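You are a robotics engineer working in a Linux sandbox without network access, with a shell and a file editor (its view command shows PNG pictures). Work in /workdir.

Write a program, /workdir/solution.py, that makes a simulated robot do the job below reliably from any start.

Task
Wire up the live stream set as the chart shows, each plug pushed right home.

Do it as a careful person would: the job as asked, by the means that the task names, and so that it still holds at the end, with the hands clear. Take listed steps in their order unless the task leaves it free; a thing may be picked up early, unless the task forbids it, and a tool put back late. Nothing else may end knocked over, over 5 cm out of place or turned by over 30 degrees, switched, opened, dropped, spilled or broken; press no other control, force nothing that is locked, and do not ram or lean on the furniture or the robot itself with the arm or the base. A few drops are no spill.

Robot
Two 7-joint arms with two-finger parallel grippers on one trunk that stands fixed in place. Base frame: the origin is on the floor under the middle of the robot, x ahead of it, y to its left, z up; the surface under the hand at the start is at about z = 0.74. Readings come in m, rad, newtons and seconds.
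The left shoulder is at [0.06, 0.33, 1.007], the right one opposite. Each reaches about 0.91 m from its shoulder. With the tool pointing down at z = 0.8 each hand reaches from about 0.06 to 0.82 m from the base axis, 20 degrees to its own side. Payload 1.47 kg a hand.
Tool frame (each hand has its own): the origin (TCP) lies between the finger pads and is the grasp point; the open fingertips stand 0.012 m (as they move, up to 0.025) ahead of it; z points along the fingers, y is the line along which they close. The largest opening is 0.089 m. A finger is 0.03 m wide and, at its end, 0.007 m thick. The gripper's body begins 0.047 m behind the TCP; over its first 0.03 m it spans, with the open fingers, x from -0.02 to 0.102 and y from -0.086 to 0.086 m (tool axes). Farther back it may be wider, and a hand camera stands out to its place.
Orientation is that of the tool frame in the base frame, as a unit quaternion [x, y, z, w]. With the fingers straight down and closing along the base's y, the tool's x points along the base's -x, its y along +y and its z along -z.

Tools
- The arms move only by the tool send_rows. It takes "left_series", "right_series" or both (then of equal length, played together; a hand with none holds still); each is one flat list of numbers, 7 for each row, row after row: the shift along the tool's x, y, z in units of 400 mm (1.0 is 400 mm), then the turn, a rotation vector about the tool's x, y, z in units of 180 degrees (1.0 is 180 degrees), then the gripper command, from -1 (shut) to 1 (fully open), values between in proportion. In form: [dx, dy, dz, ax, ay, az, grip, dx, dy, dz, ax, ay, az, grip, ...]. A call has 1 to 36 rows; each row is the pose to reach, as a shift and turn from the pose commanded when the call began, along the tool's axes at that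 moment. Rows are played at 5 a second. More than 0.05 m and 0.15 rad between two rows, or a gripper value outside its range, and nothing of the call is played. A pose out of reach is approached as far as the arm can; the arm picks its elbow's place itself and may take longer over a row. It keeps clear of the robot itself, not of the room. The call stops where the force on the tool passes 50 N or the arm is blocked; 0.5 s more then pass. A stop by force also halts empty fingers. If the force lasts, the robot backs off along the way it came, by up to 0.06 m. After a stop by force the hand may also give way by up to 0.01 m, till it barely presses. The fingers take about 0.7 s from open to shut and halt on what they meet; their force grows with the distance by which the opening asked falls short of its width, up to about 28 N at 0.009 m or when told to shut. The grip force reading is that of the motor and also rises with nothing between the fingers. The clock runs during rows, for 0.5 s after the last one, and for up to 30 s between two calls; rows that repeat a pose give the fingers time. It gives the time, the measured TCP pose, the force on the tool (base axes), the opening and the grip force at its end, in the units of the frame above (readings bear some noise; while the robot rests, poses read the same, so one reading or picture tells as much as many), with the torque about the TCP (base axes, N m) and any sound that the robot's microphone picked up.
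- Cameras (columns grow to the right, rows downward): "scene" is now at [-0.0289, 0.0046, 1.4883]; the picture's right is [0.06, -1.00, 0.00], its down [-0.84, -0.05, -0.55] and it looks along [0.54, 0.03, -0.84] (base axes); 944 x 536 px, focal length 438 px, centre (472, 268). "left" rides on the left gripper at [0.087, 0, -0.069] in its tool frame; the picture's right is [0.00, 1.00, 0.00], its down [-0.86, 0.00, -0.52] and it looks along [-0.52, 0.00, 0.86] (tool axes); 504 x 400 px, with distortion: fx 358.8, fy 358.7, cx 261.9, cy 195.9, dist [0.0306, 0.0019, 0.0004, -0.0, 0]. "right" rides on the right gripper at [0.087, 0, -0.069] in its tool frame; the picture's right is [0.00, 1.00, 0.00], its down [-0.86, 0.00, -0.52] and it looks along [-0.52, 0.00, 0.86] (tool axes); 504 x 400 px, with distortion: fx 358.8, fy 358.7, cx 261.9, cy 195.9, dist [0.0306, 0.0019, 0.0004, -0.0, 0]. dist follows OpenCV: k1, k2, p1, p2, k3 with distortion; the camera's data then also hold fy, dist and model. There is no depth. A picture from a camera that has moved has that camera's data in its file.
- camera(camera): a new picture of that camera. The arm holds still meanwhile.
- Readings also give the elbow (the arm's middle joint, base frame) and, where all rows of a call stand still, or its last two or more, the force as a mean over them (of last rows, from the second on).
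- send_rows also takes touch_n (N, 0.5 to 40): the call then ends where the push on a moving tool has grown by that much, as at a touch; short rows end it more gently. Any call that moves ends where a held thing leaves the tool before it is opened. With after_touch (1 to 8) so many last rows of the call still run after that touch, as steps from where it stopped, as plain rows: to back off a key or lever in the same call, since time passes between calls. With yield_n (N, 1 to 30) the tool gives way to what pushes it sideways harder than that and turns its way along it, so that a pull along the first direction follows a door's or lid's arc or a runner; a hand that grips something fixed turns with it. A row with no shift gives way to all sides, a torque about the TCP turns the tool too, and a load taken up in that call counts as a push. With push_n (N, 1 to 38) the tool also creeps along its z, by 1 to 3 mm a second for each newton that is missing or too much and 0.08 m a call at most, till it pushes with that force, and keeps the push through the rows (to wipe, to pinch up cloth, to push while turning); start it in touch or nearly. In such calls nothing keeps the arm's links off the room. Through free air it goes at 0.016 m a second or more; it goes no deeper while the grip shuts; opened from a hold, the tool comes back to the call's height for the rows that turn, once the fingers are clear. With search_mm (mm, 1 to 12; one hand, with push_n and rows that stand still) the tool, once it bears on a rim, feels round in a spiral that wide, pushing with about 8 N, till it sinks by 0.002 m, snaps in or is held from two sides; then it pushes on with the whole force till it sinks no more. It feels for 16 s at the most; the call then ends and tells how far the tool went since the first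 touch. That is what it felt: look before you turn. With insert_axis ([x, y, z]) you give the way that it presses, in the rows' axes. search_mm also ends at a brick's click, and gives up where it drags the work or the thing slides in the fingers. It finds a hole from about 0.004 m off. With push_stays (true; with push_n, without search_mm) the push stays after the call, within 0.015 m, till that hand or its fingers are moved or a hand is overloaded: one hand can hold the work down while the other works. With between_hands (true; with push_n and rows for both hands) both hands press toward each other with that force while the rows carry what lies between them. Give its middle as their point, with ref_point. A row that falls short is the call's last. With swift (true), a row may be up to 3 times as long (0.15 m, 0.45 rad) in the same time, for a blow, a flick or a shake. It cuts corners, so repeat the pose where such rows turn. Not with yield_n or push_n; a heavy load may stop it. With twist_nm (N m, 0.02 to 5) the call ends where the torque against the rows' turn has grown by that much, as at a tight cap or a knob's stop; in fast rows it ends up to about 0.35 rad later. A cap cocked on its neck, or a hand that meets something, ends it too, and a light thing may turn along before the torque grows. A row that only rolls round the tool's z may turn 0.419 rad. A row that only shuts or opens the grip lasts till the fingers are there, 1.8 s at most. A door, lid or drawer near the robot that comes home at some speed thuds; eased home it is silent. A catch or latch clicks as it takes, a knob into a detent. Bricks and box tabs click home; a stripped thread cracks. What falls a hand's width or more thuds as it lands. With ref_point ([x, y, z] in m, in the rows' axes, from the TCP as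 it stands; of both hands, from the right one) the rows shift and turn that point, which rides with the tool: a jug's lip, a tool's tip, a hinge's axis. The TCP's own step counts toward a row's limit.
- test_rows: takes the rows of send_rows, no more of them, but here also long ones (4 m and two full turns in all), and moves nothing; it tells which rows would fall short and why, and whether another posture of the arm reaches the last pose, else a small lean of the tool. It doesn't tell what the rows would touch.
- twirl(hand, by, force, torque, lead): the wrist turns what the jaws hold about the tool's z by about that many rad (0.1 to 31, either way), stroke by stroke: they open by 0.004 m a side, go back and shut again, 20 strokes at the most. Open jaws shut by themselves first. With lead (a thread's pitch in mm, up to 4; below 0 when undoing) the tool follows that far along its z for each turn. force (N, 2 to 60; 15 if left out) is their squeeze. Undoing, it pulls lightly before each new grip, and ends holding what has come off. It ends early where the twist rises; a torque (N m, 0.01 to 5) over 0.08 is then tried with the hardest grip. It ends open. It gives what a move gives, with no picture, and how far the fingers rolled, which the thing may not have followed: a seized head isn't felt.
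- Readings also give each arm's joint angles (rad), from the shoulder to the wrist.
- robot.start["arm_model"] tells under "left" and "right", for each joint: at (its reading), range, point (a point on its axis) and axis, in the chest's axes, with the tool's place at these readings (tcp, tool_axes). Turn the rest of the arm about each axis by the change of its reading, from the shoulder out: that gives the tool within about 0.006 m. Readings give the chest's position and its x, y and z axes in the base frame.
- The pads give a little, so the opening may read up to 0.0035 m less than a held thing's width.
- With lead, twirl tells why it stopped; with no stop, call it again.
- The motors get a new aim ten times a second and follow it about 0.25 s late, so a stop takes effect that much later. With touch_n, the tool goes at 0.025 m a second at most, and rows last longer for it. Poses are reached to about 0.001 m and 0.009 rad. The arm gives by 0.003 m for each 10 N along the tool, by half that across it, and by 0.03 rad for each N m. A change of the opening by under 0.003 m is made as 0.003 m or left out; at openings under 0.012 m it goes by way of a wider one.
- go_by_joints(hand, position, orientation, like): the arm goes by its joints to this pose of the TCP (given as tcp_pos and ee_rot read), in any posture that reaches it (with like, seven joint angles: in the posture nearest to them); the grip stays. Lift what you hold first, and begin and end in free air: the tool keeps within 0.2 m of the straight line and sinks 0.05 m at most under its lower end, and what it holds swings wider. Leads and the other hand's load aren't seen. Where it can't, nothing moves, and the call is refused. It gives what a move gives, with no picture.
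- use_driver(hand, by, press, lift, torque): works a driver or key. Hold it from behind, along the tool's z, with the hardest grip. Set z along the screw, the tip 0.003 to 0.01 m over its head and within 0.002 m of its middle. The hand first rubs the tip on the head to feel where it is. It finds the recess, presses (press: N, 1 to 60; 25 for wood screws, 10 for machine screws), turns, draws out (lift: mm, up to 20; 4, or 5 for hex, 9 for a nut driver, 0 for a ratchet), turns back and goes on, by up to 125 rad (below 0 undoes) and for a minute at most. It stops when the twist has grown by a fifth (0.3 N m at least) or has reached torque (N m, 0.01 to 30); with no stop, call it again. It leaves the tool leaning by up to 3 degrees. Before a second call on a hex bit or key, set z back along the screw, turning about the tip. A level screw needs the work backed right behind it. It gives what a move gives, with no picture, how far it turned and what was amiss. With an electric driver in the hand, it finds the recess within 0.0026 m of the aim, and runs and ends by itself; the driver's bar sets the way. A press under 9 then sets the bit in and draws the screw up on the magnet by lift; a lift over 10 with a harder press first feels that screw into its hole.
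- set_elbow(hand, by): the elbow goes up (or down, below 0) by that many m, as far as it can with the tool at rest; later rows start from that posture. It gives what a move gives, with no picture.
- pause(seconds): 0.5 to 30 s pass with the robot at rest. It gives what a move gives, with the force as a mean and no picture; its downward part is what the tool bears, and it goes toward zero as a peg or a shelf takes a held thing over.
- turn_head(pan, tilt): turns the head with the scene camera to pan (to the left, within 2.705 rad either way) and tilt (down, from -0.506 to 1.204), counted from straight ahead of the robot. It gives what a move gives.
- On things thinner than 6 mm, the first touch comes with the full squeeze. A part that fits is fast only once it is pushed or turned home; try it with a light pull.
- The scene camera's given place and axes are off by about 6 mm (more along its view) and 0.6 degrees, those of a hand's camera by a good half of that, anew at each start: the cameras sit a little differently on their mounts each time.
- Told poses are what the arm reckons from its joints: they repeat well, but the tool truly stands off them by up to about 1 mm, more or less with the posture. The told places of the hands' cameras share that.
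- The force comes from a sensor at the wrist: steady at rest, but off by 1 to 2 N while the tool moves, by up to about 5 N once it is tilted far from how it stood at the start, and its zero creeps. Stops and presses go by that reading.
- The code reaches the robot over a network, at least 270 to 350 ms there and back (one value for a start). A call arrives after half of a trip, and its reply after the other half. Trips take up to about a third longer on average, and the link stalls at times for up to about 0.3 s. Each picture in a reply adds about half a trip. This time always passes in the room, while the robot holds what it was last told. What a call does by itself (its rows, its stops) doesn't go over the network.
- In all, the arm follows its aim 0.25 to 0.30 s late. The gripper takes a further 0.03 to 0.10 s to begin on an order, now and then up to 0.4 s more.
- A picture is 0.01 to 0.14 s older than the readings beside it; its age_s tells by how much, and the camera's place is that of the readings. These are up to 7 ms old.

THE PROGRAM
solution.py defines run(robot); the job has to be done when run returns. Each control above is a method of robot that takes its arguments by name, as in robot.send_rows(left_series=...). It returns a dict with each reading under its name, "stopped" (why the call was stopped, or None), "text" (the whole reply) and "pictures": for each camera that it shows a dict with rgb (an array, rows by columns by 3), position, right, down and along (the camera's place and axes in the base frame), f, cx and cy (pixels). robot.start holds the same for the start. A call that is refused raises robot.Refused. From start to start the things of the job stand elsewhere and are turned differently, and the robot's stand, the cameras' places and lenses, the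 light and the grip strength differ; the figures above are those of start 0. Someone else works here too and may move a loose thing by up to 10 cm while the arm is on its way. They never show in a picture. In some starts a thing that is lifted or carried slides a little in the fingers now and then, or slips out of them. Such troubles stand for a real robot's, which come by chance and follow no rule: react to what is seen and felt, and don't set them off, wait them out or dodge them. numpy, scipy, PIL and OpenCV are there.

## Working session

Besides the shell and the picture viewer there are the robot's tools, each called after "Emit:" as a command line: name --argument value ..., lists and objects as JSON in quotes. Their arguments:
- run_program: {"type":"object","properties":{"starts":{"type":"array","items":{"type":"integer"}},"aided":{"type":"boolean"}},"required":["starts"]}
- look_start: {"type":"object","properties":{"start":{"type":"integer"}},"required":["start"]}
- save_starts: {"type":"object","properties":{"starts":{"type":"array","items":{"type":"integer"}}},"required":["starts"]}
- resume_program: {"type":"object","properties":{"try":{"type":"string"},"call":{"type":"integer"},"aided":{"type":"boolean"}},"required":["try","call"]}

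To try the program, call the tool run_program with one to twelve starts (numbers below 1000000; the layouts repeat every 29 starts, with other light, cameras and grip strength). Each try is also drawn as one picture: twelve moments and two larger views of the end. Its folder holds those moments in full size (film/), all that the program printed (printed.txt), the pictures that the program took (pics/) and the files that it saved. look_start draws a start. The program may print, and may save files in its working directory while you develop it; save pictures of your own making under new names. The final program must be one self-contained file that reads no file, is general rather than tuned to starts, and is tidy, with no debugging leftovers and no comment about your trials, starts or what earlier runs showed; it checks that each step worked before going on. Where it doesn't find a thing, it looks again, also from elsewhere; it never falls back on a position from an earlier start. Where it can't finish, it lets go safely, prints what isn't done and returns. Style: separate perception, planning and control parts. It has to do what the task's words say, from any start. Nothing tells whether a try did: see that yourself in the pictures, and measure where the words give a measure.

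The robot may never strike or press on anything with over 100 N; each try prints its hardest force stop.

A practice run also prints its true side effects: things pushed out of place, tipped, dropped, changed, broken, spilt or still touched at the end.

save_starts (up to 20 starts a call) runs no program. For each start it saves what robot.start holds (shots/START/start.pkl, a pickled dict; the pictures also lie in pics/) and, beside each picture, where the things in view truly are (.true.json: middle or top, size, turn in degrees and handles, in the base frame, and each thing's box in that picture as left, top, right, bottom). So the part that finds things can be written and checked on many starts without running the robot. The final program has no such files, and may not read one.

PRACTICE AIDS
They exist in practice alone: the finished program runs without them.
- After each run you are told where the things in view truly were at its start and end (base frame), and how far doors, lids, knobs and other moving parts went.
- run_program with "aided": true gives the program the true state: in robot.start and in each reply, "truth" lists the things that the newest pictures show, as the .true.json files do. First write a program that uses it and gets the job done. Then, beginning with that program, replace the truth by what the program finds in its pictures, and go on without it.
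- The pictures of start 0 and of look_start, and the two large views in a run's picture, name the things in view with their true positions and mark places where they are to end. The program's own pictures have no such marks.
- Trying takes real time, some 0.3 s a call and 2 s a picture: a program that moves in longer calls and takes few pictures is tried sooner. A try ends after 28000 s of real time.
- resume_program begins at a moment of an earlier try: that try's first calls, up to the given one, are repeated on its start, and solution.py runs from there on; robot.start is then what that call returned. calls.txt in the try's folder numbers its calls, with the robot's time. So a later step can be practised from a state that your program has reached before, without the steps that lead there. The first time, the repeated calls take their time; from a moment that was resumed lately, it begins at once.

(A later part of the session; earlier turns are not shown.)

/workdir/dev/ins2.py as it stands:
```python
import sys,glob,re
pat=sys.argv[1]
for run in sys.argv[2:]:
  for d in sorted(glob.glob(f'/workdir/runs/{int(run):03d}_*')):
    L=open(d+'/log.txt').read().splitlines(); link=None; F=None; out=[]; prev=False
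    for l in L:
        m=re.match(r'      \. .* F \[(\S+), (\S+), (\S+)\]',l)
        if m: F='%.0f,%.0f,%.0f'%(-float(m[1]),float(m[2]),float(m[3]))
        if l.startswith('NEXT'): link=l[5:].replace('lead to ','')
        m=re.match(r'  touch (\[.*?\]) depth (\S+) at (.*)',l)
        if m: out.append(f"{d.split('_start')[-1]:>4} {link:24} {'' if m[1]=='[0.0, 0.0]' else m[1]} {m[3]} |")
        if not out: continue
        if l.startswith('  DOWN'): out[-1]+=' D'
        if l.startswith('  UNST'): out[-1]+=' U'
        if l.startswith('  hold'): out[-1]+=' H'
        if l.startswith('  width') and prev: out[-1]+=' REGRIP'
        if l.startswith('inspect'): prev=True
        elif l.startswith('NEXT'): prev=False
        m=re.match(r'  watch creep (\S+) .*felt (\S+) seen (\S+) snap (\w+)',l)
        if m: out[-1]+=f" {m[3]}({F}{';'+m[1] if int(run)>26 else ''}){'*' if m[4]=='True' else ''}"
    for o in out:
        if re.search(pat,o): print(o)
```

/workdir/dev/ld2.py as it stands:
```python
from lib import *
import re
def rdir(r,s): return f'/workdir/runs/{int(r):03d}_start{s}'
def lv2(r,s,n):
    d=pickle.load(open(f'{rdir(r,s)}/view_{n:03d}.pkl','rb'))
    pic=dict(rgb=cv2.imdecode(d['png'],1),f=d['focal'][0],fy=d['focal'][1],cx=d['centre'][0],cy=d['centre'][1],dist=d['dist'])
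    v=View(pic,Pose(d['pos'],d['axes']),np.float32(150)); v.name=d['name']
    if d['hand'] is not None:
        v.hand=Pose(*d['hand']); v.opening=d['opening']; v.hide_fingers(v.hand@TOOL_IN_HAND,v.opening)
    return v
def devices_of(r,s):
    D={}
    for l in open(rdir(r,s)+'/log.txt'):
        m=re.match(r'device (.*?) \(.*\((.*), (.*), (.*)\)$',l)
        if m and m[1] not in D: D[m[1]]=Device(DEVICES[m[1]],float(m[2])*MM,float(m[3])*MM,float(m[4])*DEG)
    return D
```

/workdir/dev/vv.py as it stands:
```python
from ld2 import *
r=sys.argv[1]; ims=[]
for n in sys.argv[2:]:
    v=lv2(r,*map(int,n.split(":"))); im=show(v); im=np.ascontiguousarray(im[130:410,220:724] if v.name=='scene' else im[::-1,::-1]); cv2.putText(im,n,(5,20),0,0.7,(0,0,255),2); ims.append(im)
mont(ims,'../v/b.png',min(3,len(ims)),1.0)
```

```bash
cd /workdir && for f in runs/02[2-9]_*/log.txt runs/030_*/log.txt; do if grep -q '^  hold ' $f; then echo "== $f"; awk '/^  hold /{c=16} c>0{print; c--}' $f | grep -v 'view\|gap fit\|test ' | sed 's/^      //; s/ J \[.*\] \[(/ [(/; s/ J \[[^]]*\]//' | cut -c1-170; fi; done | head -230
```

```text
== runs/022_start16/log.txt
  hold green lead to phone dock AUDIO left roll 0.45 spot [39.9, 45.6] z [-0.16  0.93  0.34] cam [ 0.14 -0.32  0.94] room 23.6
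. r 239.6 [702.9, -66.6, 791.9] [7.3, -0.0, 25.7] err [-1.0, -0.8, 0.2] 0.3 F [3.8, -0.5, -1.4] w 12.0 
. l 244.7 [652.0, 37.0, 868.3] [114.3, 69.3, 13.8] err [-0.1, 1.0, -1.3] 0.3 F [-0.4, 0.1, -0.4] w 0.0 
. l 251.1 [752.9, -10.9, 840.2] [114.6, 69.3, 13.5] err [0.5, -0.4, 0.5] 0.2 F [-0.3, -0.0, -0.2] w 0.0 
. l 253.0 [753.9, -11.1, 830.4] [114.4, 69.1, 13.3] err [-9.3, -0.5, 3.6] 0.4 F [-1.0, 0.3, -0.0] w 0.0 [('stopped', "stopped in row 6 (left hand): the force on the tool 
  steady touch [1.2, 0.5, 1.9]
. l 254.7 [753.9, -11.3, 829.6] [113.8, 68.6, 12.3] err [-4.9, 0.4, 1.7] 0.7 F [-6.2, 2.2, 2.2] w 0.0 
. l 256.2 [754.0, -11.4, 829.3] [112.8, 68.5, 11.2] err [-10.2, -0.2, 3.8] 1.0 F [-11.2, 4.7, 7.2] w 0.0 
. l 257.8 [753.9, -11.4, 829.2] [112.1, 68.6, 10.4] err [-14.7, -1.3, 4.1] 1.2 F [-15.5, 4.4, 7.6] w 0.0 
. l 259.1 [753.8, -11.4, 829.2] [111.3, 68.7, 9.5] err [-17.9, -2.5, 4.8] 1.5 F [-18.3, 1.3, 6.8] w 0.0 
. l 260.3 [753.7, -11.4, 829.2] [111.1, 68.7, 9.3] err [-20.2, -2.2, 5.6] 1.6 F [-21.3, 3.9, 9.9] w 0.0 
. l 261.4 [753.7, -11.4, 829.2] [110.4, 68.8, 8.5] err [-21.8, -3.2, 5.3] 1.8 F [-22.6, 1.2, 7.7] w 0.0 
. l 262.4 [753.6, -11.4, 829.2] [110.4, 68.8, 8.6] err [-22.7, -3.1, 6.2] 1.7 F [-23.5, 1.3, 8.2] w 0.0 
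. r 268.1 [706.3, -66.1, 791.5] [7.7, 0.7, 25.8] err [-7.4, 1.2, -0.9] 0.7 F [-14.4, 0.5, 3.9] w 11.6 
  creep 0.85 0.23
== runs/022_start5/log.txt
  hold blue lead to charger PHONE left roll 0.0 spot [39.0, 66.1] z [-0.15  0.87  0.47] cam [ 0.17 -0.45  0.88] room 24.6
. l 132.4 [662.7, 102.8, 871.7] [109.9, 61.8, 8.6] err [-0.6, 0.5, 0.7] 0.4 F [-0.5, -1.3, 0.2] w 0.0 
. l 138.8 [763.5, 53.1, 842.1] [110.7, 61.6, 9.5] err [0.8, -0.4, 0.1] 0.1 F [-0.3, -1.5, -0.3] w 0.0 
. l 140.9 [763.6, 53.7, 830.4] [110.5, 61.7, 9.4] err [-6.2, -0.0, 4.5] 0.2 F [-0.9, -1.7, 0.4] w 0.0 [('stopped', "stopped in row 6 (left hand): the force on the tool ch
  steady touch [0.4, 1.1, -0.4]
. l 142.5 [763.6, 53.5, 830.3] [110.3, 62.0, 9.2] err [-5.4, 0.6, 2.4] 0.3 F [-5.9, 2.8, 5.7] w 0.0 
. l 144.2 [763.4, 53.6, 830.1] [109.6, 62.5, 8.5] err [-10.8, -0.2, 4.1] 0.8 F [-11.1, 1.4, 7.4] w 0.0 
. l 145.7 [763.3, 53.7, 830.0] [109.2, 62.8, 8.1] err [-15.0, -0.5, 5.2] 1.2 F [-15.4, 1.4, 8.7] w 0.0 
. l 147.0 [763.3, 53.8, 830.0] [109.2, 63.0, 8.0] err [-17.8, -1.1, 6.3] 1.4 F [-18.2, 3.6, 11.5] w 0.0 
. l 148.3 [763.1, 53.8, 829.9] [108.4, 63.3, 7.3] err [-19.9, -2.3, 6.3] 1.8 F [-20.3, -0.1, 10.0] w 0.0 
. l 149.4 [763.1, 53.9, 829.9] [108.6, 63.4, 7.3] err [-21.2, -2.3, 6.9] 1.9 F [-21.3, 0.1, 9.5] w 0.0 
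. l 150.5 [763.1, 53.9, 829.9] [108.6, 63.4, 7.3] err [-22.2, -2.4, 7.9] 1.9 F [-22.5, 1.5, 12.0] w 0.0 
. r 156.2 [691.3, -5.2, 797.7] [-16.5, -6.5, -0.1] err [-7.9, 1.5, 1.5] 0.8 F [-11.4, -2.5, 3.9] w 18.2 
  creep 0.86 0.35
  hold green lead to phone dock AUDIO left roll 0.45 spot [39.8, 46.5] z [-0.16  0.93  0.34] cam [ 0.14 -0.32  0.94] room 23.4
. r 385.4 [665.4, -173.2, 792.2] [1.2, 0.1, 25.2] err [-1.8, 0.8, -0.2] 0.4 F [1.5, -2.0, -3.3] w 11.9 
. l 390.5 [619.7, -76.5, 869.2] [113.8, 69.3, 12.9] err [-1.0, 1.0, -0.9] 0.2 F [0.2, -2.0, -0.6] w 0.0 
. l 396.9 [720.0, -125.0, 840.6] [114.5, 69.7, 13.6] err [0.0, 0.4, 0.2] 0.3 F [-0.1, -1.6, -0.7] w 0.0 
. l 398.8 [720.6, -125.2, 830.7] [114.5, 69.5, 13.6] err [-9.6, 0.7, 3.4] 0.1 F [-0.2, -1.5, -0.5] w 0.0 [('stopped', "stopped in row 5 (left hand): the force on the tool
  steady touch [0.2, -0.1, 2.2]
. l 400.3 [721.0, -125.3, 829.7] [113.4, 69.1, 12.3] err [-4.8, 0.0, 1.5] 0.7 F [-5.0, -0.1, 1.4] w 0.0 
. l 401.9 [721.3, -125.6, 828.5] [112.4, 68.5, 10.9] err [-9.4, -0.4, 2.9] 1.5 F [-10.2, 3.3, 6.3] w 0.0 
. l 403.4 [721.0, -125.6, 828.5] [111.4, 68.7, 10.0] err [-14.1, -1.8, 3.8] 1.6 F [-14.8, -1.1, 3.3] w 0.0 
. l 404.7 [720.9, -125.6, 828.5] [111.6, 68.6, 10.0] err [-17.3, -1.4, 5.8] 1.7 F [-17.9, 4.8, 11.1] w 0.0 
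. l 406.0 [720.8, -125.6, 828.4] [110.4, 68.7, 8.8] err [-19.7, -3.4, 4.9] 1.9 F [-20.0, -2.4, 5.0] w 0.0 
. l 407.3 [720.8, -125.6, 828.4] [110.7, 68.7, 9.1] err [-21.4, -2.4, 6.3] 1.8 F [-21.6, 2.5, 11.0] w 0.0 
. r 413.0 [669.2, -173.0, 792.3] [1.6, 0.5, 25.2] err [-7.1, 3.2, -0.1] 0.7 F [-9.9, 0.3, 4.6] w 11.9 [('heard', 'snap')]
. r 415.6 [669.9, -173.2, 792.5] [1.9, 0.7, 25.3] err [-8.0, 4.0, -1.9] 1.0 F [-10.2, 1.5, 1.1] w 11.9 
  creep 0.89 0.2
== runs/023_start32/log.txt
  hold green lead to phone dock AUDIO left roll 0.45 spot [40.0, 45.4] z [-0.16  0.93  0.34] cam [ 0.14 -0.32  0.94] room 23.9
. r 624.2 [641.7, -224.4, 791.9] [9.0, 0.8, 26.2] err [-2.1, 1.7, -0.9] 0.4 F [-0.5, 1.1, -2.5] w 12.0 [('the right wrist leant on something, up to 14 N', '')]
. l 628.5 [592.7, -118.7, 870.6] [114.9, 69.8, 14.0] err [-1.5, -0.5, 2.0] 0.4 F [-0.5, -0.5, 0.7] w 0.0 
. l 634.8 [692.8, -169.6, 840.6] [114.5, 69.2, 13.6] err [0.0, -0.6, 0.5] 0.3 F [-0.4, -0.6, 0.8] w 0.0 
. l 636.8 [692.6, -169.4, 830.2] [114.4, 69.2, 13.5] err [-8.8, 0.3, 4.0] 0.2 F [-0.5, -0.5, 0.7] w 0.0 [('stopped', "stopped in row 6 (left hand): the force on the tool 
  steady touch [0.3, 0.8, 1.7]
. l 638.2 [693.5, -169.8, 829.9] [113.6, 68.9, 12.3] err [-5.6, -0.4, 1.5] 0.6 F [-5.9, -0.5, 2.6] w 0.0 
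. l 639.7 [694.1, -170.2, 829.1] [113.3, 68.6, 11.8] err [-10.6, -0.3, 2.9] 1.0 F [-12.1, 5.9, 9.9] w 0.0 
. l 641.1 [693.7, -170.3, 829.0] [111.7, 68.7, 10.3] err [-14.8, -2.3, 2.9] 1.3 F [-14.7, -1.9, 3.7] w 0.0 
. l 642.5 [693.7, -170.3, 829.0] [111.8, 68.7, 10.5] err [-18.2, -1.0, 5.2] 1.2 F [-17.9, 3.6, 11.4] w 0.0 
. l 643.8 [693.6, -170.3, 829.0] [111.4, 68.7, 10.0] err [-20.8, -1.8, 4.5] 1.4 F [-19.9, 2.1, 10.0] w 0.0 
. l 644.8 [693.5, -170.0, 828.9] [110.8, 68.9, 9.5] err [-22.6, -2.2, 4.7] 1.5 F [-22.2, 0.3, 7.8] w 0.0 
. l 645.9 [693.6, -170.0, 828.9] [111.0, 68.8, 9.5] err [-23.7, -2.1, 5.8] 1.5 F [-23.2, 2.8, 10.4] w 0.0 
. r 651.5 [644.0, -223.1, 791.5] [9.3, 1.6, 26.3] err [-7.0, 1.4, -0.8] 1.2 F [-10.8, -0.9, 3.2] w 12.0 [('the right wrist leant on something, up to 11 N', '')]
  creep 0.0 0.13
  hold green lead to phone dock AUDIO left roll 0.45 spot [39.9, 45.9] z [-0.16  0.93  0.34] cam [ 0.14 -0.32  0.94] room 23.0
. r 709.7 [655.4, -218.9, 792.2] [4.7, 0.8, 25.4] err [0.1, -0.1, 0.1] 0.5 F [-3.3, 2.9, 0.4] w 11.5 
. l 714.8 [602.1, -116.4, 869.1] [113.4, 69.3, 12.6] err [-0.6, 0.6, -0.1] 0.3 F [-0.7, -0.6, 0.9] w 0.0 
. l 721.1 [702.7, -165.2, 839.7] [114.6, 69.5, 13.7] err [1.0, -0.3, 0.4] 0.1 F [-0.5, -1.0, 0.8] w 0.0 
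. l 723.1 [703.5, -166.0, 830.5] [114.4, 69.4, 13.5] err [-9.5, -0.0, 3.2] 0.1 F [-0.7, -0.5, 1.1] w 0.0 [('stopped', "stopped in row 5 (left hand): the force on the tool
  steady touch [0.9, -0.1, 2.0]
. l 724.7 [703.3, -166.2, 829.8] [113.7, 68.9, 12.6] err [-5.0, 0.5, 1.7] 0.6 F [-5.7, 0.9, 3.4] w 0.0 
. l 726.3 [703.7, -166.4, 829.0] [113.6, 68.5, 12.3] err [-10.0, -0.2, 3.1] 1.1 F [-11.1, 0.1, 4.7] w 0.0 
. l 727.8 [703.7, -166.4, 828.9] [113.2, 68.5, 11.7] err [-14.5, 0.0, 4.9] 1.2 F [-15.5, 3.7, 9.9] w 0.0 
. l 729.0 [703.6, -166.4, 828.9] [112.5, 68.6, 11.1] err [-17.8, -1.3, 5.0] 1.2 F [-18.6, 1.1, 8.8] w 0.0 
. l 730.2 [703.5, -166.4, 828.9] [112.1, 68.6, 10.7] err [-20.1, -1.3, 5.4] 1.3 F [-20.7, 1.8, 8.8] w 0.0 
. l 731.3 [703.5, -166.4, 828.9] [111.9, 68.7, 10.4] err [-21.7, -2.0, 6.1] 1.3 F [-21.5, 0.8, 9.7] w 0.0 
. l 732.3 [703.4, -166.4, 828.9] [111.6, 68.7, 10.1] err [-23.2, -1.8, 6.3] 1.4 F [-23.6, 2.0, 10.1] w 0.0 
. r 737.9 [657.9, -218.6, 792.5] [4.8, 1.0, 25.3] err [-2.9, -1.5, 0.4] 0.6 F [-6.0, -2.1, 1.6] w 11.5 [('heard', 'snap')]
. r 740.4 [658.4, -218.7, 792.5] [4.9, 1.3, 25.4] err [-3.7, 0.3, -0.8] 0.8 F [-8.6, -0.1, 2.1] w 11.5 
== runs/023_start33/log.txt
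  hold red lead to charger SOUND left roll 0.0 spot [72.6, 62.3] z [-0.14  0.81  0.57] cam [-0.07 -0.59  0.81] room 6.0
. l 325.9 [592.9, 16.2, 899.7] [82.6, 53.5, -13.9] err [-1.0, 1.0, -1.3] 0.4 F [-0.0, 0.2, 0.0] w 0.0 
. l 332.8 [684.3, -38.5, 844.2] [83.0, 54.1, -13.9] err [0.4, -0.5, -0.3] 0.3 F [0.1, 0.3, -0.1] w 0.0 
. l 334.9 [684.8, -38.7, 832.3] [83.0, 54.1, -13.9] err [-6.2, -2.1, 4.2] 0.3 F [-0.2, 0.3, 0.2] w 0.0 [('stopped', "stopped in row 6 (left hand): the force on the tool c
  steady touch [1.0, -0.1, -0.3]
. l 336.5 [684.5, -38.7, 832.3] [82.6, 54.4, -14.2] err [-4.9, -0.5, 3.5] 0.3 F [-5.5, 2.8, 7.3] w 0.0 
. l 338.1 [684.3, -38.6, 832.2] [81.9, 54.6, -15.1] err [-9.9, -2.6, 5.6] 0.8 F [-10.6, 0.8, 9.8] w 0.0 
. l 339.6 [684.3, -38.4, 832.2] [81.4, 54.9, -15.5] err [-13.5, -4.3, 7.2] 1.2 F [-14.4, -0.1, 11.4] w 0.0 
. l 340.8 [684.2, -38.4, 832.1] [81.3, 55.0, -15.9] err [-15.8, -5.6, 8.3] 1.4 F [-16.0, -1.1, 12.4] w 0.0 
. l 342.1 [684.1, -38.3, 832.1] [81.1, 55.1, -16.1] err [-17.8, -6.5, 9.1] 1.6 F [-18.9, -0.5, 14.1] w 0.0 
. l 343.1 [684.0, -38.3, 832.1] [80.5, 55.1, -16.7] err [-18.7, -8.0, 9.5] 1.9 F [-19.3, -4.0, 12.6] w 0.0 
. l 344.1 [684.0, -38.2, 832.1] [80.8, 55.2, -16.5] err [-19.6, -8.0, 10.3] 1.9 F [-20.5, -1.8, 15.0] w 0.0 
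. r 349.7 [591.2, -69.1, 796.4] [2.5, 1.5, 0.4] err [-5.8, 2.1, 0.4] 0.5 F [-10.7, -0.5, 3.9] w 17.9 [('heard', 'snap')]
. r 352.2 [591.2, -68.9, 796.4] [2.4, 1.6, 0.0] err [-7.1, 2.9, -0.9] 0.6 F [-11.2, 0.7, 2.5] w 17.9 
  creep 0.79 0.27
  hold green lead to phone dock AUDIO left roll 0.45 spot [32.5, 45.0] z [0.   0.94 0.34] cam [-0.   -0.34  0.94] room 22.4
. r 422.4 [551.9, -264.9, 793.4] [-2.0, 0.7, 25.6] err [-2.6, -0.0, -0.1] 0.2 F [-1.4, -2.5, -1.6] w 12.0 
. l 427.0 [508.3, -170.8, 869.2] [90.3, 70.2, 0.3] err [-1.2, 0.2, -1.4] 0.2 F [-0.2, 0.2, 0.2] w 0.0 
. l 433.4 [608.2, -218.6, 839.9] [90.2, 69.7, 0.1] err [0.8, 0.3, 0.2] 0.3 F [-0.0, 0.3, 0.2] w 0.0 
. l 435.3 [609.6, -219.0, 829.3] [90.3, 69.6, 0.3] err [-8.2, -1.1, 3.1] 0.4 F [-0.3, 0.3, 0.3] w 0.0 [('stopped', "stopped in row 6 (left hand): the force on the tool ch
  steady touch [1.1, 0.1, 0.7]
. l 436.9 [609.5, -219.2, 828.9] [90.1, 69.4, -0.1] err [-5.3, 0.1, 1.8] 0.3 F [-5.2, 1.0, 3.6] w 0.0 
. l 438.5 [610.4, -219.0, 828.7] [89.2, 69.4, -0.8] err [-10.9, -0.9, 3.4] 0.4 F [-14.3, 4.1, 7.3] w 0.0 
. l 439.9 [610.9, -218.9, 828.7] [88.3, 69.4, -2.1] err [-14.2, -3.6, 4.5] 0.9 F [-16.9, -5.8, -0.4] w 0.0 
. l 441.4 [612.1, -219.6, 829.0] [89.2, 69.4, -1.1] err [-17.1, -2.4, 7.9] 0.6 F [-22.1, 4.9, 11.7] w 0.0 
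. r 447.0 [553.9, -264.8, 793.1] [-1.5, 0.9, 25.6] err [-7.6, 2.5, -0.9] 0.7 F [-9.6, 1.1, 3.8] w 12.0 [('heard', 'snap')]
. r 449.4 [555.0, -265.0, 793.5] [-1.2, 1.6, 25.5] err [-7.7, 2.9, -1.9] 1.3 F [-8.3, 2.4, -0.2] w 12.0 
  creep 0.78 0.24
  watch creep [-0.1, 2.1] (572.1, -280.6, -2.7) felt -1.6 seen 0.5 snap True
  hold blue lead to phone dock POWER left roll 0.0 spot [32.5, 45.0] z [-0.41  0.71  0.57] cam [-0.91 -0.35 -0.21] room 29.6
. l 681.3 [516.0, -168.2, 870.1] [21.7, -12.0, -54.2] err [3.1, -0.3, 0.9] 0.5 F [-0.6, 0.2, 0.4] w 0.0 
. l 687.5 [613.6, -218.8, 841.0] [21.2, -12.6, -54.2] err [0.5, 0.3, 0.8] 0.3 F [-0.6, 0.2, 0.5] w 0.0 
. l 689.7 [614.2, -219.0, 827.3] [21.2, -12.5, -54.3] err [2.3, -4.8, 4.0] 0.4 F [-0.1, -0.7, 1.0] w 0.0 [('stopped', "stopped in row 6 (left hand): the force on the tool
  steady touch [0.7, 0.7, -1.4]
. l 691.4 [613.4, -219.3, 827.3] [21.2, -12.6, -54.7] err [0.4, -4.9, 3.6] 0.4 F [0.0, -3.3, 7.4] w 0.0 
. l 693.0 [613.3, -219.2, 827.1] [21.3, -12.8, -55.3] err [1.6, -10.1, 5.7] 1.0 F [1.3, -7.4, 10.6] w 0.0 
. l 694.4 [613.3, -219.0, 827.0] [21.3, -12.7, -55.8] err [2.6, -14.7, 6.9] 1.5 F [1.3, -10.7, 10.8] w 0.0 
. l 695.6 [613.2, -218.9, 826.9] [21.5, -12.8, -56.2] err [4.0, -18.0, 8.3] 1.9 F [2.6, -13.3, 13.8] w 0.0 
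. l 696.9 [613.1, -218.8, 826.8] [21.6, -12.8, -56.6] err [4.7, -20.8, 8.6] 2.3 F [3.9, -16.7, 11.1] w 0.0 
. l 698.1 [613.3, -218.8, 826.7] [21.5, -12.9, -56.7] err [5.4, -22.3, 9.9] 2.4 F [4.0, -17.0, 15.4] w 0.0 
. l 699.1 [613.3, -218.8, 826.7] [21.7, -12.9, -56.9] err [5.7, -24.2, 9.5] 2.6 F [4.0, -19.1, 12.5] w 0.0 
. l 700.1 [613.3, -218.7, 826.6] [21.7, -12.8, -56.9] err [6.5, -24.8, 10.6] 2.6 F [3.9, -19.0, 15.7] w 0.0 
. r 705.8 [550.6, -304.7, 796.8] [-2.8, 1.4, -0.9] err [-7.0, -1.3, 1.3] 1.1 F [-16.3, -4.5, 9.3] w 14.0 
  creep 0.72 0.19
== runs/023_start43/log.txt
  hold red lead to mixer POWER right roll -0.0 spot [50.1, -82.1] z [-0.16 -0.93  0.34] cam [-0.11  0.36  0.93] room 33.7
. r 428.1 [646.8, -17.4, 869.3] [-72.2, 67.5, 25.8] err [-0.2, -0.6, 1.2] 0.4 F [1.5, 0.1, 1.4] w 0.0 
. r 434.4 [748.2, 33.4, 841.6] [-72.1, 67.8, 26.3] err [-0.7, 0.7, 0.3] 0.3 F [1.3, -0.1, 2.0] w 0.0 
. r 436.4 [748.5, 32.9, 831.5] [-72.7, 67.7, 25.8] err [-9.6, 2.7, 4.1] 0.3 F [1.1, -0.1, 1.4] w 0.0 [('stopped', "stopped in row 6 (right hand): the force on the tool ch
  steady touch [0.9, -0.6, 2.7]
. r 437.9 [749.0, 33.9, 830.2] [-73.2, 67.0, 25.6] err [-4.5, 1.2, 0.9] 0.7 F [-4.3, 1.6, 3.1] w 0.0 
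. r 439.4 [749.6, 34.1, 829.0] [-74.1, 66.4, 24.7] err [-8.8, 2.4, 2.7] 1.4 F [-10.3, -1.3, 7.1] w 0.0 
. r 440.8 [749.9, 34.1, 829.1] [-73.4, 66.3, 25.5] err [-12.7, 5.2, 4.5] 1.5 F [-14.8, 0.4, 8.8] w 0.0 
. r 442.1 [750.0, 34.2, 829.0] [-72.5, 66.1, 26.2] err [-15.2, 7.1, 5.5] 1.6 F [-19.1, 0.8, 13.1] w 0.0 
. r 443.3 [749.8, 34.3, 829.0] [-72.2, 66.0, 26.6] err [-16.8, 8.3, 4.6] 1.7 F [-16.6, 7.0, 7.1] w 0.0 
. r 444.6 [749.9, 34.3, 829.0] [-72.7, 66.1, 26.0] err [-19.0, 7.2, 6.0] 1.6 F [-20.8, 1.3, 12.7] w 0.0 
. l 450.4 [677.9, 111.7, 795.6] [-0.6, 0.9, 0.5] err [-5.5, -0.3, -0.0] 0.5 F [-12.1, 4.1, 3.6] w 14.0 [('heard', 'snap')]
. l 452.8 [677.9, 112.0, 795.7] [-1.1, 1.0, 0.2] err [-7.3, -3.1, -1.1] 0.5 F [-13.4, 0.5, 2.0] w 14.0 
  creep 0.68 0.35
== runs/023_start45/log.txt
  hold green lead to phone dock AUDIO left roll 0.45 spot [39.9, 45.8] z [-0.16  0.93  0.34] cam [ 0.14 -0.32  0.94] room 24.2
. r 641.7 [700.7, -66.3, 791.3] [6.3, 0.3, 25.9] err [-1.3, -0.1, 0.9] 0.3 F [1.5, -2.5, -4.8] w 11.7 
. l 646.8 [651.6, 36.7, 868.6] [114.0, 69.3, 13.1] err [-0.5, 0.8, -1.2] 0.2 F [1.8, -0.4, -0.5] w 0.0 
. l 653.3 [752.3, -11.9, 841.0] [114.5, 69.8, 13.8] err [-0.5, -0.1, 0.1] 0.4 F [1.6, -0.5, -0.7] w 0.0 
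. l 655.2 [752.5, -11.8, 832.5] [114.4, 69.6, 13.5] err [-11.2, 0.6, 4.1] 0.2 F [1.5, -0.2, -0.2] w 0.0 [('stopped', "stopped in row 5 (left hand): the force on the tool 
  steady touch [0.4, 0.0, 4.0]
. l 656.8 [752.5, -11.9, 831.2] [113.6, 69.2, 12.5] err [-4.5, 0.3, 1.4] 0.6 F [-4.2, 0.3, 1.9] w 0.0 
. l 658.3 [753.3, -12.1, 830.2] [113.2, 68.6, 11.6] err [-9.4, -0.1, 2.6] 1.4 F [-8.2, 3.7, 6.1] w 0.0 
. l 659.8 [753.1, -12.2, 830.2] [112.0, 68.7, 10.4] err [-14.3, -0.9, 3.1] 1.5 F [-14.1, 3.1, 6.0] w 0.0 
. l 661.0 [753.0, -12.2, 830.2] [111.5, 68.8, 9.7] err [-17.3, -1.9, 4.2] 1.7 F [-17.3, 2.4, 6.9] w 0.0 
. l 662.2 [752.9, -12.2, 830.2] [111.2, 68.8, 9.4] err [-19.3, -2.5, 5.1] 1.8 F [-19.3, 2.5, 8.0] w 0.0 
. l 663.3 [752.9, -12.2, 830.1] [110.8, 68.9, 8.9] err [-20.7, -3.3, 5.5] 1.9 F [-21.0, 0.7, 8.6] w 0.0 
. r 669.0 [702.5, -66.1, 791.3] [6.8, 1.0, 26.1] err [-8.6, 2.9, 1.2] 0.9 F [-16.8, 1.1, 6.7] w 11.7 
  creep 0.1 0.15
== runs/023_start53/log.txt
  hold red lead to charger SOUND right roll -0.0 spot [21.2, -53.0] z [-0.41 -0.49  0.77] cam [-0.72  0.69  0.06] room 20.8
. r 237.5 [593.2, -71.3, 869.4] [-43.9, 3.0, 40.0] err [1.1, 0.3, 0.4] 0.3 F [0.0, -0.1, -0.1] w 0.0 
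. r 243.8 [692.2, -20.8, 841.5] [-43.9, 3.0, 40.0] err [-0.0, 0.0, 0.7] 0.3 F [0.4, -0.4, -0.2] w 0.0 
. r 246.0 [692.5, -20.6, 828.7] [-43.9, 3.1, 40.0] err [-0.3, 4.9, 6.0] 0.2 F [0.4, 0.1, -0.0] w 0.0 [('stopped', "stopped in row 6 (right hand): the force on the tool ch
  steady touch [0.0, -0.1, -0.3]
. r 247.8 [692.2, -20.5, 828.6] [-43.9, 2.9, 40.3] err [-0.5, 3.6, 4.6] 0.4 F [-1.3, 2.1, 8.6] w 0.0 
. r 249.5 [691.9, -20.3, 828.3] [-43.7, 2.5, 40.8] err [-0.7, 8.3, 7.8] 1.0 F [-1.3, 6.2, 11.3] w 0.0 
. r 251.1 [691.7, -20.4, 828.2] [-43.8, 2.1, 41.2] err [-0.4, 11.7, 10.6] 1.6 F [-1.4, 8.6, 16.8] w 0.0 
. r 252.5 [691.6, -20.4, 828.1] [-43.8, 2.1, 41.5] err [-0.3, 14.7, 11.3] 1.8 F [-1.8, 11.2, 16.7] w 0.0 
. r 253.8 [691.5, -20.4, 828.0] [-43.8, 1.9, 41.7] err [0.4, 16.8, 12.4] 2.1 F [-1.6, 12.9, 18.0] w 0.0 
. r 254.9 [691.4, -20.4, 827.8] [-43.8, 1.7, 42.1] err [0.9, 18.3, 12.9] 2.5 F [0.2, 15.2, 17.1] w 0.0 
. r 256.1 [691.4, -20.4, 827.8] [-43.8, 1.7, 42.0] err [0.5, 19.1, 13.8] 2.4 F [-1.2, 14.8, 20.7] w 0.0 
. l 261.8 [666.0, 74.2, 796.3] [1.3, 1.3, 0.0] err [-8.7, -1.4, 1.6] 0.4 F [-15.4, 2.5, 6.4] w 18.2 [('heard', 'snap')]
. l 264.3 [666.2, 74.4, 796.4] [1.1, 1.6, -0.2] err [-9.4, -3.3, -0.2] 0.8 F [-14.1, -0.2, 3.7] w 18.2 
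  creep 0.81 0.26
  hold yellow lead to charger LAMP left roll 0.45 spot [49.7, -21.2] z [-0.14  0.81  0.57] cam [-0.99 -0.07 -0.14] room 41.6
. r 551.2 [669.3, -26.1, 794.5] [0.3, 0.6, 24.2] err [-0.5, 2.3, 1.2] 1.5 F [5.2, 5.3, -0.3] w 12.9 
. l 554.8 [650.5, 73.5, 868.2] [3.9, -8.8, -54.5] err [-0.7, -0.7, 1.4] 0.7 F [0.6, 0.3, -0.4] w 0.0 
. l 561.3 [751.2, 22.8, 838.2] [4.3, -7.9, -54.5] err [-0.3, 0.5, -0.4] 0.4 F [0.7, -0.0, -0.4] w 0.0 
. l 563.4 [751.6, 23.0, 827.3] [4.3, -7.9, -54.5] err [1.4, -6.7, 4.9] 0.4 F [0.5, -0.0, -0.7] w 0.0 [('stopped', "stopped in row 6 (left hand): the force on the tool cha
  steady touch [0.2, 0.2, 0.4]
. l 564.9 [751.8, 23.0, 826.9] [4.4, -8.0, -54.6] err [1.0, -4.4, 3.3] 0.2 F [-0.6, -4.3, 4.2] w 0.0 
. l 566.4 [752.0, 22.9, 826.8] [4.4, -8.0, -54.7] err [2.8, -9.4, 6.0] 0.3 F [-1.1, -10.2, 9.5] w 0.0 
. l 568.0 [751.3, 22.8, 826.4] [4.5, -8.4, -54.7] err [4.1, -12.9, 7.3] 0.6 F [2.9, -14.4, 8.8] w 0.0 
. l 569.3 [751.2, 22.7, 826.3] [4.5, -8.4, -54.7] err [4.7, -15.0, 9.5] 0.6 F [1.2, -17.1, 12.7] w 0.0 
. l 570.7 [751.1, 22.8, 826.4] [4.5, -8.5, -54.7] err [6.1, -16.5, 10.5] 0.7 F [4.6, -18.3, 12.6] w 0.0 
. l 571.8 [750.9, 23.0, 826.3] [4.7, -8.6, -54.7] err [5.8, -17.7, 11.4] 0.8 F [1.8, -18.2, 15.7] w 0.0 
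. l 573.2 [750.8, 23.1, 826.3] [4.8, -8.5, -54.7] err [6.7, -19.3, 10.8] 0.8 F [2.5, -21.0, 14.1] w 0.0 
. r 578.9 [673.7, -26.3, 793.8] [0.6, 1.5, 23.5] err [-5.8, 0.7, 0.5] 2.5 F [-7.5, -1.6, -0.5] w 12.9 
  creep 0.6 0.26
  hold blue lead to phone dock POWER left roll 0.0 spot [32.5, 45.0] z [-0.44  0.76  0.47] cam [-0.9  -0.38 -0.23] room 32.8
. l 678.6 [584.1, -21.9, 868.4] [22.7, -13.5, -61.6] err [-0.8, -2.1, 0.1] 0.6 F [0.6, 0.2, -0.6] w 0.0 
. l 685.1 [684.1, -70.3, 838.6] [22.7, -13.1, -61.3] err [-0.6, 0.3, 0.4] 0.2 F [0.6, 0.2, -0.7] w 0.0 
. l 687.3 [684.9, -70.6, 825.4] [22.7, -13.1, -61.3] err [1.5, -5.7, 3.1] 0.2 F [0.8, -0.1, -0.2] w 0.0 [('stopped', "stopped in row 6 (left hand): the force on the tool 
  steady touch [0.0, -0.0, -1.4]
. l 689.0 [684.7, -70.6, 825.3] [22.8, -13.1, -61.8] err [1.1, -5.1, 2.7] 0.5 F [0.8, -5.1, 6.0] w 0.0 
. l 690.6 [684.6, -70.5, 825.1] [22.8, -13.2, -62.4] err [2.8, -10.5, 4.1] 1.1 F [2.2, -10.3, 8.6] w 0.0 
. l 692.1 [684.5, -70.3, 825.0] [23.0, -13.3, -62.7] err [4.1, -14.5, 4.8] 1.4 F [3.4, -14.6, 6.5] w 0.0 
. l 693.4 [684.5, -70.4, 825.0] [23.0, -13.5, -62.8] err [5.7, -17.0, 6.5] 1.5 F [4.3, -16.5, 10.2] w 0.0 
. l 694.8 [684.5, -70.3, 824.9] [23.1, -13.5, -63.0] err [6.6, -19.1, 6.7] 1.7 F [4.6, -19.0, 10.2] w 0.0 
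. l 695.9 [684.4, -70.2, 824.9] [23.1, -13.6, -63.2] err [7.6, -20.4, 7.2] 1.9 F [5.7, -20.8, 10.2] w 0.0 
. r 701.6 [632.5, -164.1, 796.4] [5.3, 1.4, -0.3] err [-6.7, 0.9, 0.1] 0.8 F [-15.6, -2.6, 7.0] w 13.9 
  creep 0.71 0.19
  watch creep [2.4, -0.9] (652.4, -138.9, 4.2) felt 1.5 seen 1.5 snap False
  hold blue lead to charger PHONE left roll 0.0 spot [77.5, 62.5] z [-0.22  0.6   0.77] cam [-0.97 -0.08 -0.22] room 40.2
. l 853.3 [674.5, 154.4, 872.2] [4.2, -12.5, -38.1] err [-1.3, -1.0, -0.4] 0.3 F [0.8, 0.2, -0.2] w 0.0 
. l 859.8 [776.1, 105.0, 844.7] [4.1, -12.9, -38.1] err [0.4, -0.7, -0.0] 0.4 F [0.6, 0.4, 0.1] w 0.0 
. l 862.0 [776.0, 105.1, 831.1] [4.1, -12.9, -38.1] err [1.7, -4.5, 4.9] 0.4 F [0.7, 0.0, 0.9] w 0.0 [('stopped', "stopped in row 6 (left hand): the force on the tool cha
  steady touch [0.3, -0.5, -1.1]
. l 863.8 [776.2, 105.2, 831.1] [4.2, -13.0, -38.4] err [1.6, -3.6, 4.5] 0.4 F [-1.1, -4.1, 7.6] w 0.0 
. l 865.5 [776.0, 105.4, 831.0] [4.4, -13.3, -38.9] err [4.1, -7.0, 8.6] 0.9 F [1.4, -7.4, 11.3] w 0.0 
. l 867.0 [776.0, 105.5, 831.0] [4.4, -13.4, -39.1] err [6.1, -9.6, 11.5] 1.1 F [2.4, -9.9, 14.6] w 0.0 
. l 868.4 [775.9, 105.6, 831.0] [4.5, -13.6, -39.4] err [7.6, -11.7, 13.3] 1.5 F [4.4, -12.2, 15.6] w 0.0 
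. l 869.7 [775.8, 105.6, 831.0] [4.4, -13.7, -39.5] err [8.4, -12.9, 15.0] 1.6 F [4.3, -13.5, 17.8] w 0.0 
. l 870.9 [775.9, 105.7, 831.0] [4.6, -13.8, -39.7] err [9.6, -13.7, 15.9] 1.8 F [5.6, -14.5, 18.9] w 0.0 
. r 876.6 [670.5, 26.7, 795.6] [3.9, 2.3, 0.7] err [-5.1, 1.9, -0.2] 0.8 F [-12.9, -2.6, 2.6] w 18.2 [('heard', 'snap')]
. r 879.1 [670.6, 26.8, 795.5] [4.0, 2.3, 0.4] err [-6.2, 3.3, -1.1] 0.8 F [-12.9, -1.2, 1.5] w 18.2 
  creep 0.12 0.1
== runs/023_start57/log.txt
  hold blue lead to phone dock POWER left roll 0.0 spot [15.6, 50.0] z [-0.6   0.72  0.34] cam [ 0.29 -0.2   0.94] room 10.2
. l 585.7 [652.9, -113.2, 868.5] [145.0, 69.6, 14.3] err [-0.0, 0.7, -0.3] 0.4 F [-0.3, -0.2, 0.3] w 0.0 
. l 592.2 [753.2, -162.2, 841.0] [144.3, 69.3, 13.0] err [-0.4, -0.1, 0.4] 0.4 F [-0.1, -0.3, 0.4] w 0.0 
. l 594.4 [753.5, -162.1, 828.5] [144.2, 69.7, 13.2] err [-7.5, 0.2, 2.8] 0.3 F [-1.1, -0.1, 0.2] w 0.0 [('stopped', "stopped in row 6 (left hand): the force on the tool 
  steady touch [0.3, 0.4, -0.0]
. l 595.9 [754.5, -162.5, 828.4] [144.1, 69.8, 13.1] err [-5.8, -0.1, 1.3] 0.2 F [-4.7, 0.4, 4.0] w 0.0 
. l 597.6 [754.5, -162.4, 828.3] [144.4, 70.2, 13.3] err [-11.6, 0.3, 2.7] 0.6 F [-9.0, 3.2, 10.2] w 0.0 
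. l 599.1 [754.2, -162.3, 828.0] [144.3, 70.9, 13.1] err [-16.6, -0.7, 2.0] 1.3 F [-13.6, 1.0, 5.5] w 0.0 
. l 600.4 [754.2, -162.2, 828.0] [144.4, 71.1, 13.3] err [-20.3, -0.6, 3.2] 1.4 F [-15.4, 2.1, 9.6] w 0.0 
. l 601.7 [754.1, -162.2, 827.8] [144.7, 71.5, 13.5] err [-23.5, -0.8, 2.7] 1.9 F [-17.7, 1.8, 8.6] w 0.0 
. l 603.1 [754.0, -162.2, 827.7] [144.5, 71.8, 13.3] err [-26.1, -0.8, 2.6] 2.2 F [-19.9, 1.7, 9.0] w 0.0 
. l 604.4 [753.9, -162.1, 827.6] [144.6, 72.1, 13.4] err [-28.0, -0.8, 2.5] 2.5 F [-21.7, 1.7, 6.6] w 0.0 
. l 605.5 [753.9, -162.1, 827.6] [144.6, 72.1, 13.4] err [-29.3, -1.0, 3.2] 2.5 F [-22.4, 1.6, 9.4] w 0.0 
. l 606.6 [753.8, -162.1, 827.6] [144.8, 72.2, 13.6] err [-30.6, -0.7, 2.8] 2.6 F [-23.1, 2.3, 8.6] w 0.0 
. r 612.3 [732.9, -246.5, 795.7] [1.4, 1.0, -0.3] err [-5.8, 0.6, 0.1] 0.8 F [-16.2, -0.8, 5.3] w 13.9 
  hold green lead to phone dock AUDIO left roll 0.45 spot [38.4, 49.6] z [-0.6   0.72  0.34] cam [ 0.29 -0.2   0.94] room 17.0
. r 756.8 [732.9, -205.8, 792.2] [5.0, 0.8, 26.1] err [-2.7, 3.0, -1.3] 0.3 F [-0.3, 0.2, -4.3] w 11.9 [('the right wrist leant on something, up to 8 N', '')]
. l 762.5 [678.8, -111.0, 868.5] [144.0, 69.6, 12.9] err [-0.3, 0.7, -1.0] 0.3 F [-0.1, -0.0, 0.4] w 0.0 
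```

```bash
cd /workdir && grep -n -A4 'inspect red lead to mixer POWER\|inspect purple lead to mixer\|inspect green lead to mixer' runs/030_start138/log.txt | grep -v '      \.\|test' | cut -c1-170; grep -n -B1 'inspect red lead to mixer POWER' runs/030_start138/log.txt | grep view
```

```text
691:inspect purple lead to mixer MIC (725.0, 129.9, 0.3) (717.6, 139.0, -3.0)
692-  gap fit 0.7 [-0.2, -0.1, -0.0] [-0.1, 1.6, 0.1]
694-      view 112 left
695:inspect red lead to mixer POWER (717.6, 139.0, -3.0) (717.6, 139.1, -3.0)
696-  gap fit 0.61 [-2.8, 1.0, -0.0] [0.6, 0.1, -8.5]
698-      view 113 left
699:inspect green lead to mixer LIVE (717.6, 139.1, -3.0) (718.1, 139.3, -2.8)
700-  gap fit 0.71 [-0.7, 0.0, -0.0] [0.0, 2.3, -0.4]
703-      view 114 right
--
730:inspect red lead to mixer POWER (718.1, 139.3, -2.8) (717.7, 139.1, -3.0)
731-  gap fit 0.68 [-3.0, 1.0, -0.0] [0.9, 3.1, -8.8]
--
816:inspect red lead to mixer POWER (732.2, 136.7, -3.0) (731.8, 136.2, -0.7)
817-  gap fit 0.69 [-0.8, -0.0, -0.0] [-0.0, 0.1, -2.7]
--
878:inspect red lead to mixer POWER (745.3, 135.0, -0.7) (744.5, 134.4, 1.1)
879-  gap fit 0.68 [-0.6, -0.1, -0.0] [-0.0, 0.0, -2.1]
881-      view 138 scene
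882-  changed microphone 0.0
--
896:inspect purple lead to mixer MIC (743.2, 134.1, 1.0) (744.2, 134.4, 1.1)
897-  gap fit 0.72 [-0.1, -0.2, -0.0] [0.1, 2.3, -0.0]
899-      view 142 left
900:inspect red lead to mixer POWER (744.2, 134.4, 1.1) (744.4, 134.4, 1.0)
901-  gap fit 0.69 [-0.6, -0.1, -0.0] [0.1, 0.5, -1.9]
903-      view 143 left
904:inspect green lead to mixer LIVE (744.4, 134.4, 1.0) (744.5, 134.4, 1.2)
905-  gap fit 0.7 [-0.6, -0.2, -0.0] [-0.0, 3.1, 0.5]
908-      view 144 right
694-      view 112 left
729-      view 120 left
815-      view 129 left
877-      view 137 left
899-      view 142 left
```

```bash
cd /workdir/dev && python3 vv.py 30 138:112 138:120 138:129 && cd .. && python3 dev/ins2.py 'mixer POWER' 30 | cut -c1-400; grep -n 'NEXT\|SETBACK' runs/030_start138/log.txt
```

```text
 135 red mixer POWER          [0.0, 0.6] [-6.1, -0.1, -0.0] | 5.3(8,-0,1;4.9) 4.3(10,-0,2;5.2) 3.5(9,0,1;6.2) D 0.4(14,-0,8;6.8)*
 136 red mixer POWER          [0.0, 0.6] [-3.8, -0.1, -0.2] | 2.3(7,-1,2;3.3) -0.1(9,1,2;3.3)*
 138 red mixer POWER          [0.0, 0.6] [-3.6, -0.9, 0.3] | 1.8(10,2,4;2.1) -0.3(7,0,0;2.0)*
 139 red mixer POWER          [0.0, 0.6] [-3.7, -0.1, 0.2] | 1.8(9,2,4;4.1) -0.2(9,0,1;4.1)*
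 142 red mixer POWER          [0.0, 0.6] [-4.8, -0.8, -0.2] | 3.0(8,1,1;6.1) 2.4(8,-0,2;9.0) D 1.7(9,-1,4;12.4) H
 142 red mixer POWER          [0.0, 0.6] [-6.6, -0.1, -0.0] | 4.0(8,1,2;12.5) 3.0(10,-0,2;14.1) D 2.0(11,-0,6;16.5) -0.4(14,1,11;16.6)*
 143 red mixer POWER          [0.0, 0.6] [-4.6, -0.6, 0.1] | 2.8(8,0,3;5.2) 2.0(11,-0,2;5.4) -0.4(7,-0,-1;5.6)*
52:NEXT purple lead to mixer MIC
113:NEXT purple lead to microphone OUT
194:NEXT red lead to charger SOUND
285:NEXT red lead to mixer POWER
341:NEXT blue lead to charger PHONE
403:NEXT blue lead to phone dock POWER
456:NEXT green lead to phone dock AUDIO
514:NEXT yellow lead to charger LAMP
572:NEXT yellow lead to ring light POWER
622:NEXT green lead to mixer LIVE
```

View /workdir/v/b.png

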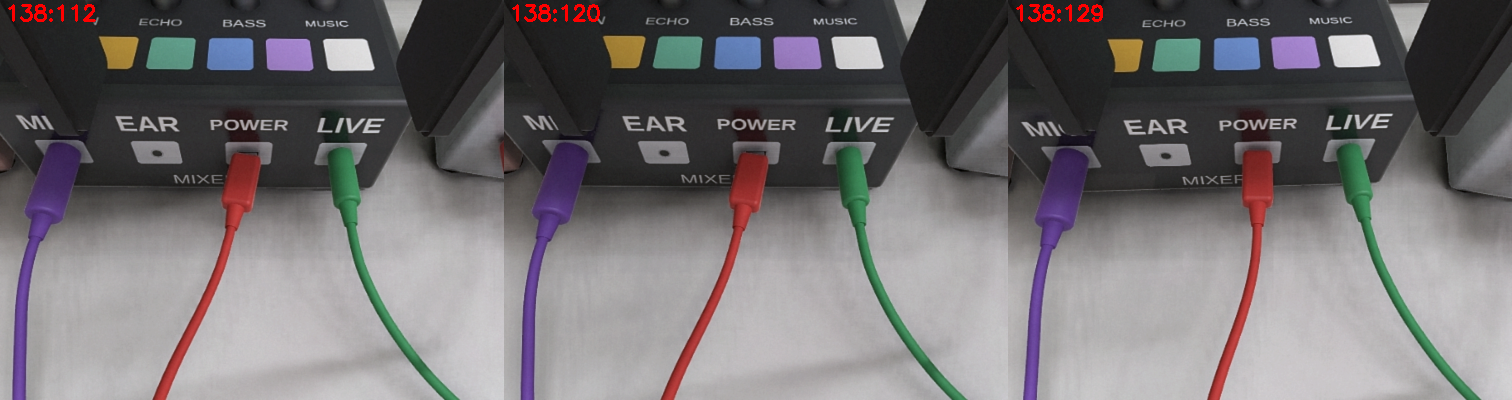

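```bash
cd /workdir && ls runs/030_start138 | grep -v pkl; sed -n '622,690p' runs/030_start138/log.txt | grep -v 'rank\|test\|changed' | sed 's/^      //; s/ J \[[^]]*\]//' | cut -c1-200
```

```text
calls.txt
film
film.png
log.txt
pics
printed.txt
solution.py
NEXT green lead to mixer LIVE
. l 670.2 [494.6, 1.1, 860.5] [-0.0, -0.1, 0.1] err [-1.4, -0.9, -0.5] 0.2 F [0.3, 0.7, -0.2] w 88.7 
view 98 left
. l 673.0 [567.7, 49.9, 850.8] [0.0, 0.0, 0.1] err [0.7, -0.1, -0.2] 0.1 F [0.5, 0.4, -0.2] w 88.7 
view 99 left
. l 675.7 [566.0, -39.6, 850.9] [-0.1, 0.1, -0.0] err [-1.0, 0.4, -0.1] 0.2 F [0.2, 0.3, -0.3] w 88.7 
view 100 left
  measure mini jack 0.64 [0.1, -0.1, -0.5] [-0.0, 1.5, -0.4]
  examined ('mini jack', [534.0, 3.6, 746.0], 35.2, 'rough off', [-0.0, -1.6, 0.0])
  grasp green lead to mixer LIVE left firm cost 5.0 open 33.7 angles [55.2, -8.0, 0.0] hold [25.7, 0.0, -26.2] place None
. l 680.9 [520.7, -9.1, 793.2] [55.3, -7.7, -0.1] err [0.2, -0.5, 0.1] 0.3 F [0.8, 0.1, -0.4] w 34.0 
. l 683.2 [522.6, -6.6, 769.0] [55.2, -8.2, 0.0] err [-0.0, -0.6, 0.7] 0.2 F [0.9, 0.3, -0.1] w 34.0 
. l 684.9 [522.3, -6.2, 768.5] [55.2, -8.1, 0.1] err [0.1, -0.2, 0.1] 0.1 F [0.8, 0.2, 0.1] w 11.6 
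  width 11.6 z 0.2
view 101 left
  held 0.43 [1.0, 0.2, -0.0] [0.0, 0.1, 0.4]
. l 689.2 [657.5, 115.9, 847.7] [-0.2, -8.1, 0.2] err [0.1, -0.1, 0.7] 0.3 F [0.0, 0.4, -0.4] w 11.6 
view 102 left
  sight (721.6, 132.1, 0.1) (721.4, 131.9, 0.3)
  held 0.53 [0.9, -0.3, -0.0] [-0.0, 0.0, -1.1]
. l 692.5 [671.5, 65.7, 797.2] [-0.1, -7.9, -0.2] err [0.0, -0.0, 0.1] 0.3 F [0.3, 0.8, -0.1] w 11.6 
view 103 left
  held 0.58 [0.7, -0.4, -0.0] [-0.0, -0.2, -0.5]
  touch [0.0, 0.6] depth 6.5 at [-7.5, -0.1, 0.1]
. l 701.0 [688.5, 65.6, 795.6] [-0.2, -7.5, 0.2] err [-6.0, -1.1, -0.6] 0.6 F [-9.3, 2.0, 2.9] w 11.6 
view 104 left
  creep 0.82 0.12
  gap fit 0.58 [-4.0, -0.6, -0.1] [-0.1, -1.8, -0.7]
  watch creep 2.5 (721.9, 132.1, 0.3) felt 3.8 seen 4.0 snap False
. l 707.5 [691.4, 64.9, 796.1] [-0.5, -7.6, 0.1] err [-7.3, -2.7, -1.4] 0.6 F [-7.7, 0.7, 1.1] w 11.6 
view 105 left
  creep 0.95 0.16
  gap fit 0.56 [-2.7, -0.5, -0.1] [-0.1, -1.1, -0.9]
  watch creep 3.6 (723.0, 131.4, 0.3) felt 1.9 seen 2.7 snap False
  DOWN
. l 714.0 [695.4, 64.1, 796.0] [-0.1, -7.3, -0.2] err [-6.2, -3.9, 1.0] 0.8 F [-9.2, -0.2, 4.1] w 11.6 
view 106 left
  creep 0.96 0.17
  gap fit 0.52 [-1.5, -0.6, -0.1] [-0.1, -1.9, -0.6]
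  watch creep 5.5 (724.9, 130.6, 0.3) felt -0.1 seen 1.5 snap False
. l 720.5 [698.3, 63.2, 795.7] [-0.1, -7.5, 0.1] err [-5.4, -4.3, 2.4] 0.6 F [-9.6, -0.1, 6.0] w 11.6 
view 107 left
  creep 0.9 0.17
  gap fit 0.53 [0.2, -0.6, -0.1] [-0.2, -1.8, -0.6]
  watch creep 5.6 (725.0, 130.0, 0.3) felt -2.9 seen -0.2 snap False
. l 727.0 [700.1, 63.1, 795.7] [0.0, -7.7, -0.1] err [-4.3, -3.8, 3.5] 0.5 F [-5.3, -0.5, 4.7] w 11.6 [('heard', 'snap')]
. l 729.5 [700.7, 63.0, 795.7] [0.4, -7.8, -0.1] err [-4.8, -3.1, 5.1] 0.6 F [-10.6, 1.2, 9.3] w 11.9 
view 108 left
  creep 0.95 0.19
  gap fit 0.49 [2.0, -0.6, -0.1] [-0.1, -1.8, 0.2]
  watch creep 5.6 (725.0, 129.9, 0.3) felt -5.5 seen -2.0 snap True
. l 731.8 [700.6, 63.0, 795.8] [0.4, -7.8, -0.1] err [-0.1, 0.0, 0.1] 0.0 F [2.8, -0.4, -1.0] w 11.6 
. l 733.5 [699.3, 62.4, 795.9] [0.4, -7.8, -0.1] err [-1.4, -0.6, 0.4] 0.0 F [0.3, 0.9, -0.0] w 23.5 
. l 735.0 [698.9, 63.2, 846.2] [0.4, -7.8, -0.1] err [-1.9, 0.2, -0.5] 0.0 F [0.1, 0.9, -0.6] w 23.5 
. l 740.3 [300.5, 500.7, 979.4] [64.8, 0.1, -0.4] err [0.8, -0.2, -0.6] 0.4 F [0.6, 0.1, -0.2] w 88.4 
view 109 scene
. l 745.1 [697.9, 295.0, 845.4] [8.0, 0.1, 0.1] err [-0.4, 0.8, -1.6] 0.3 F [0.5, 0.5, 0.2] w 88.4 
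view 110 left
inspect purple lead to microphone OUT (728.2, 298.3, 7.7) (727.7, 297.8, 7.9)
  gap fit 0.69 [0.1, -0.2, 0.0] [0.1, -0.8, -0.0]
. l 747.8 [694.4, 195.4, 847.1] [0.0, 0.1, 0.0] err [-0.3, -0.3, 0.1] 0.3 F [0.4, 0.3, -0.1] w 88.4 
view 111 left
```

```bash
cd /workdir/dev && grep -n 'view' ../runs/030_start138/log.txt | awk -F: '$1>285 && $1<345' | tr '\n' ' '; python3 vv.py 30 138:97 138:99 138:102 138:103 138:105 138:108
```

```text
287:      view 41 left 289:      view 42 left 291:      view 43 left 300:      view 44 left 303:      view 45 left 307:      view 46 left 312:      view 47 left 318:      view 48 left 326:      view 49 scene 343:      view 50 right 
```

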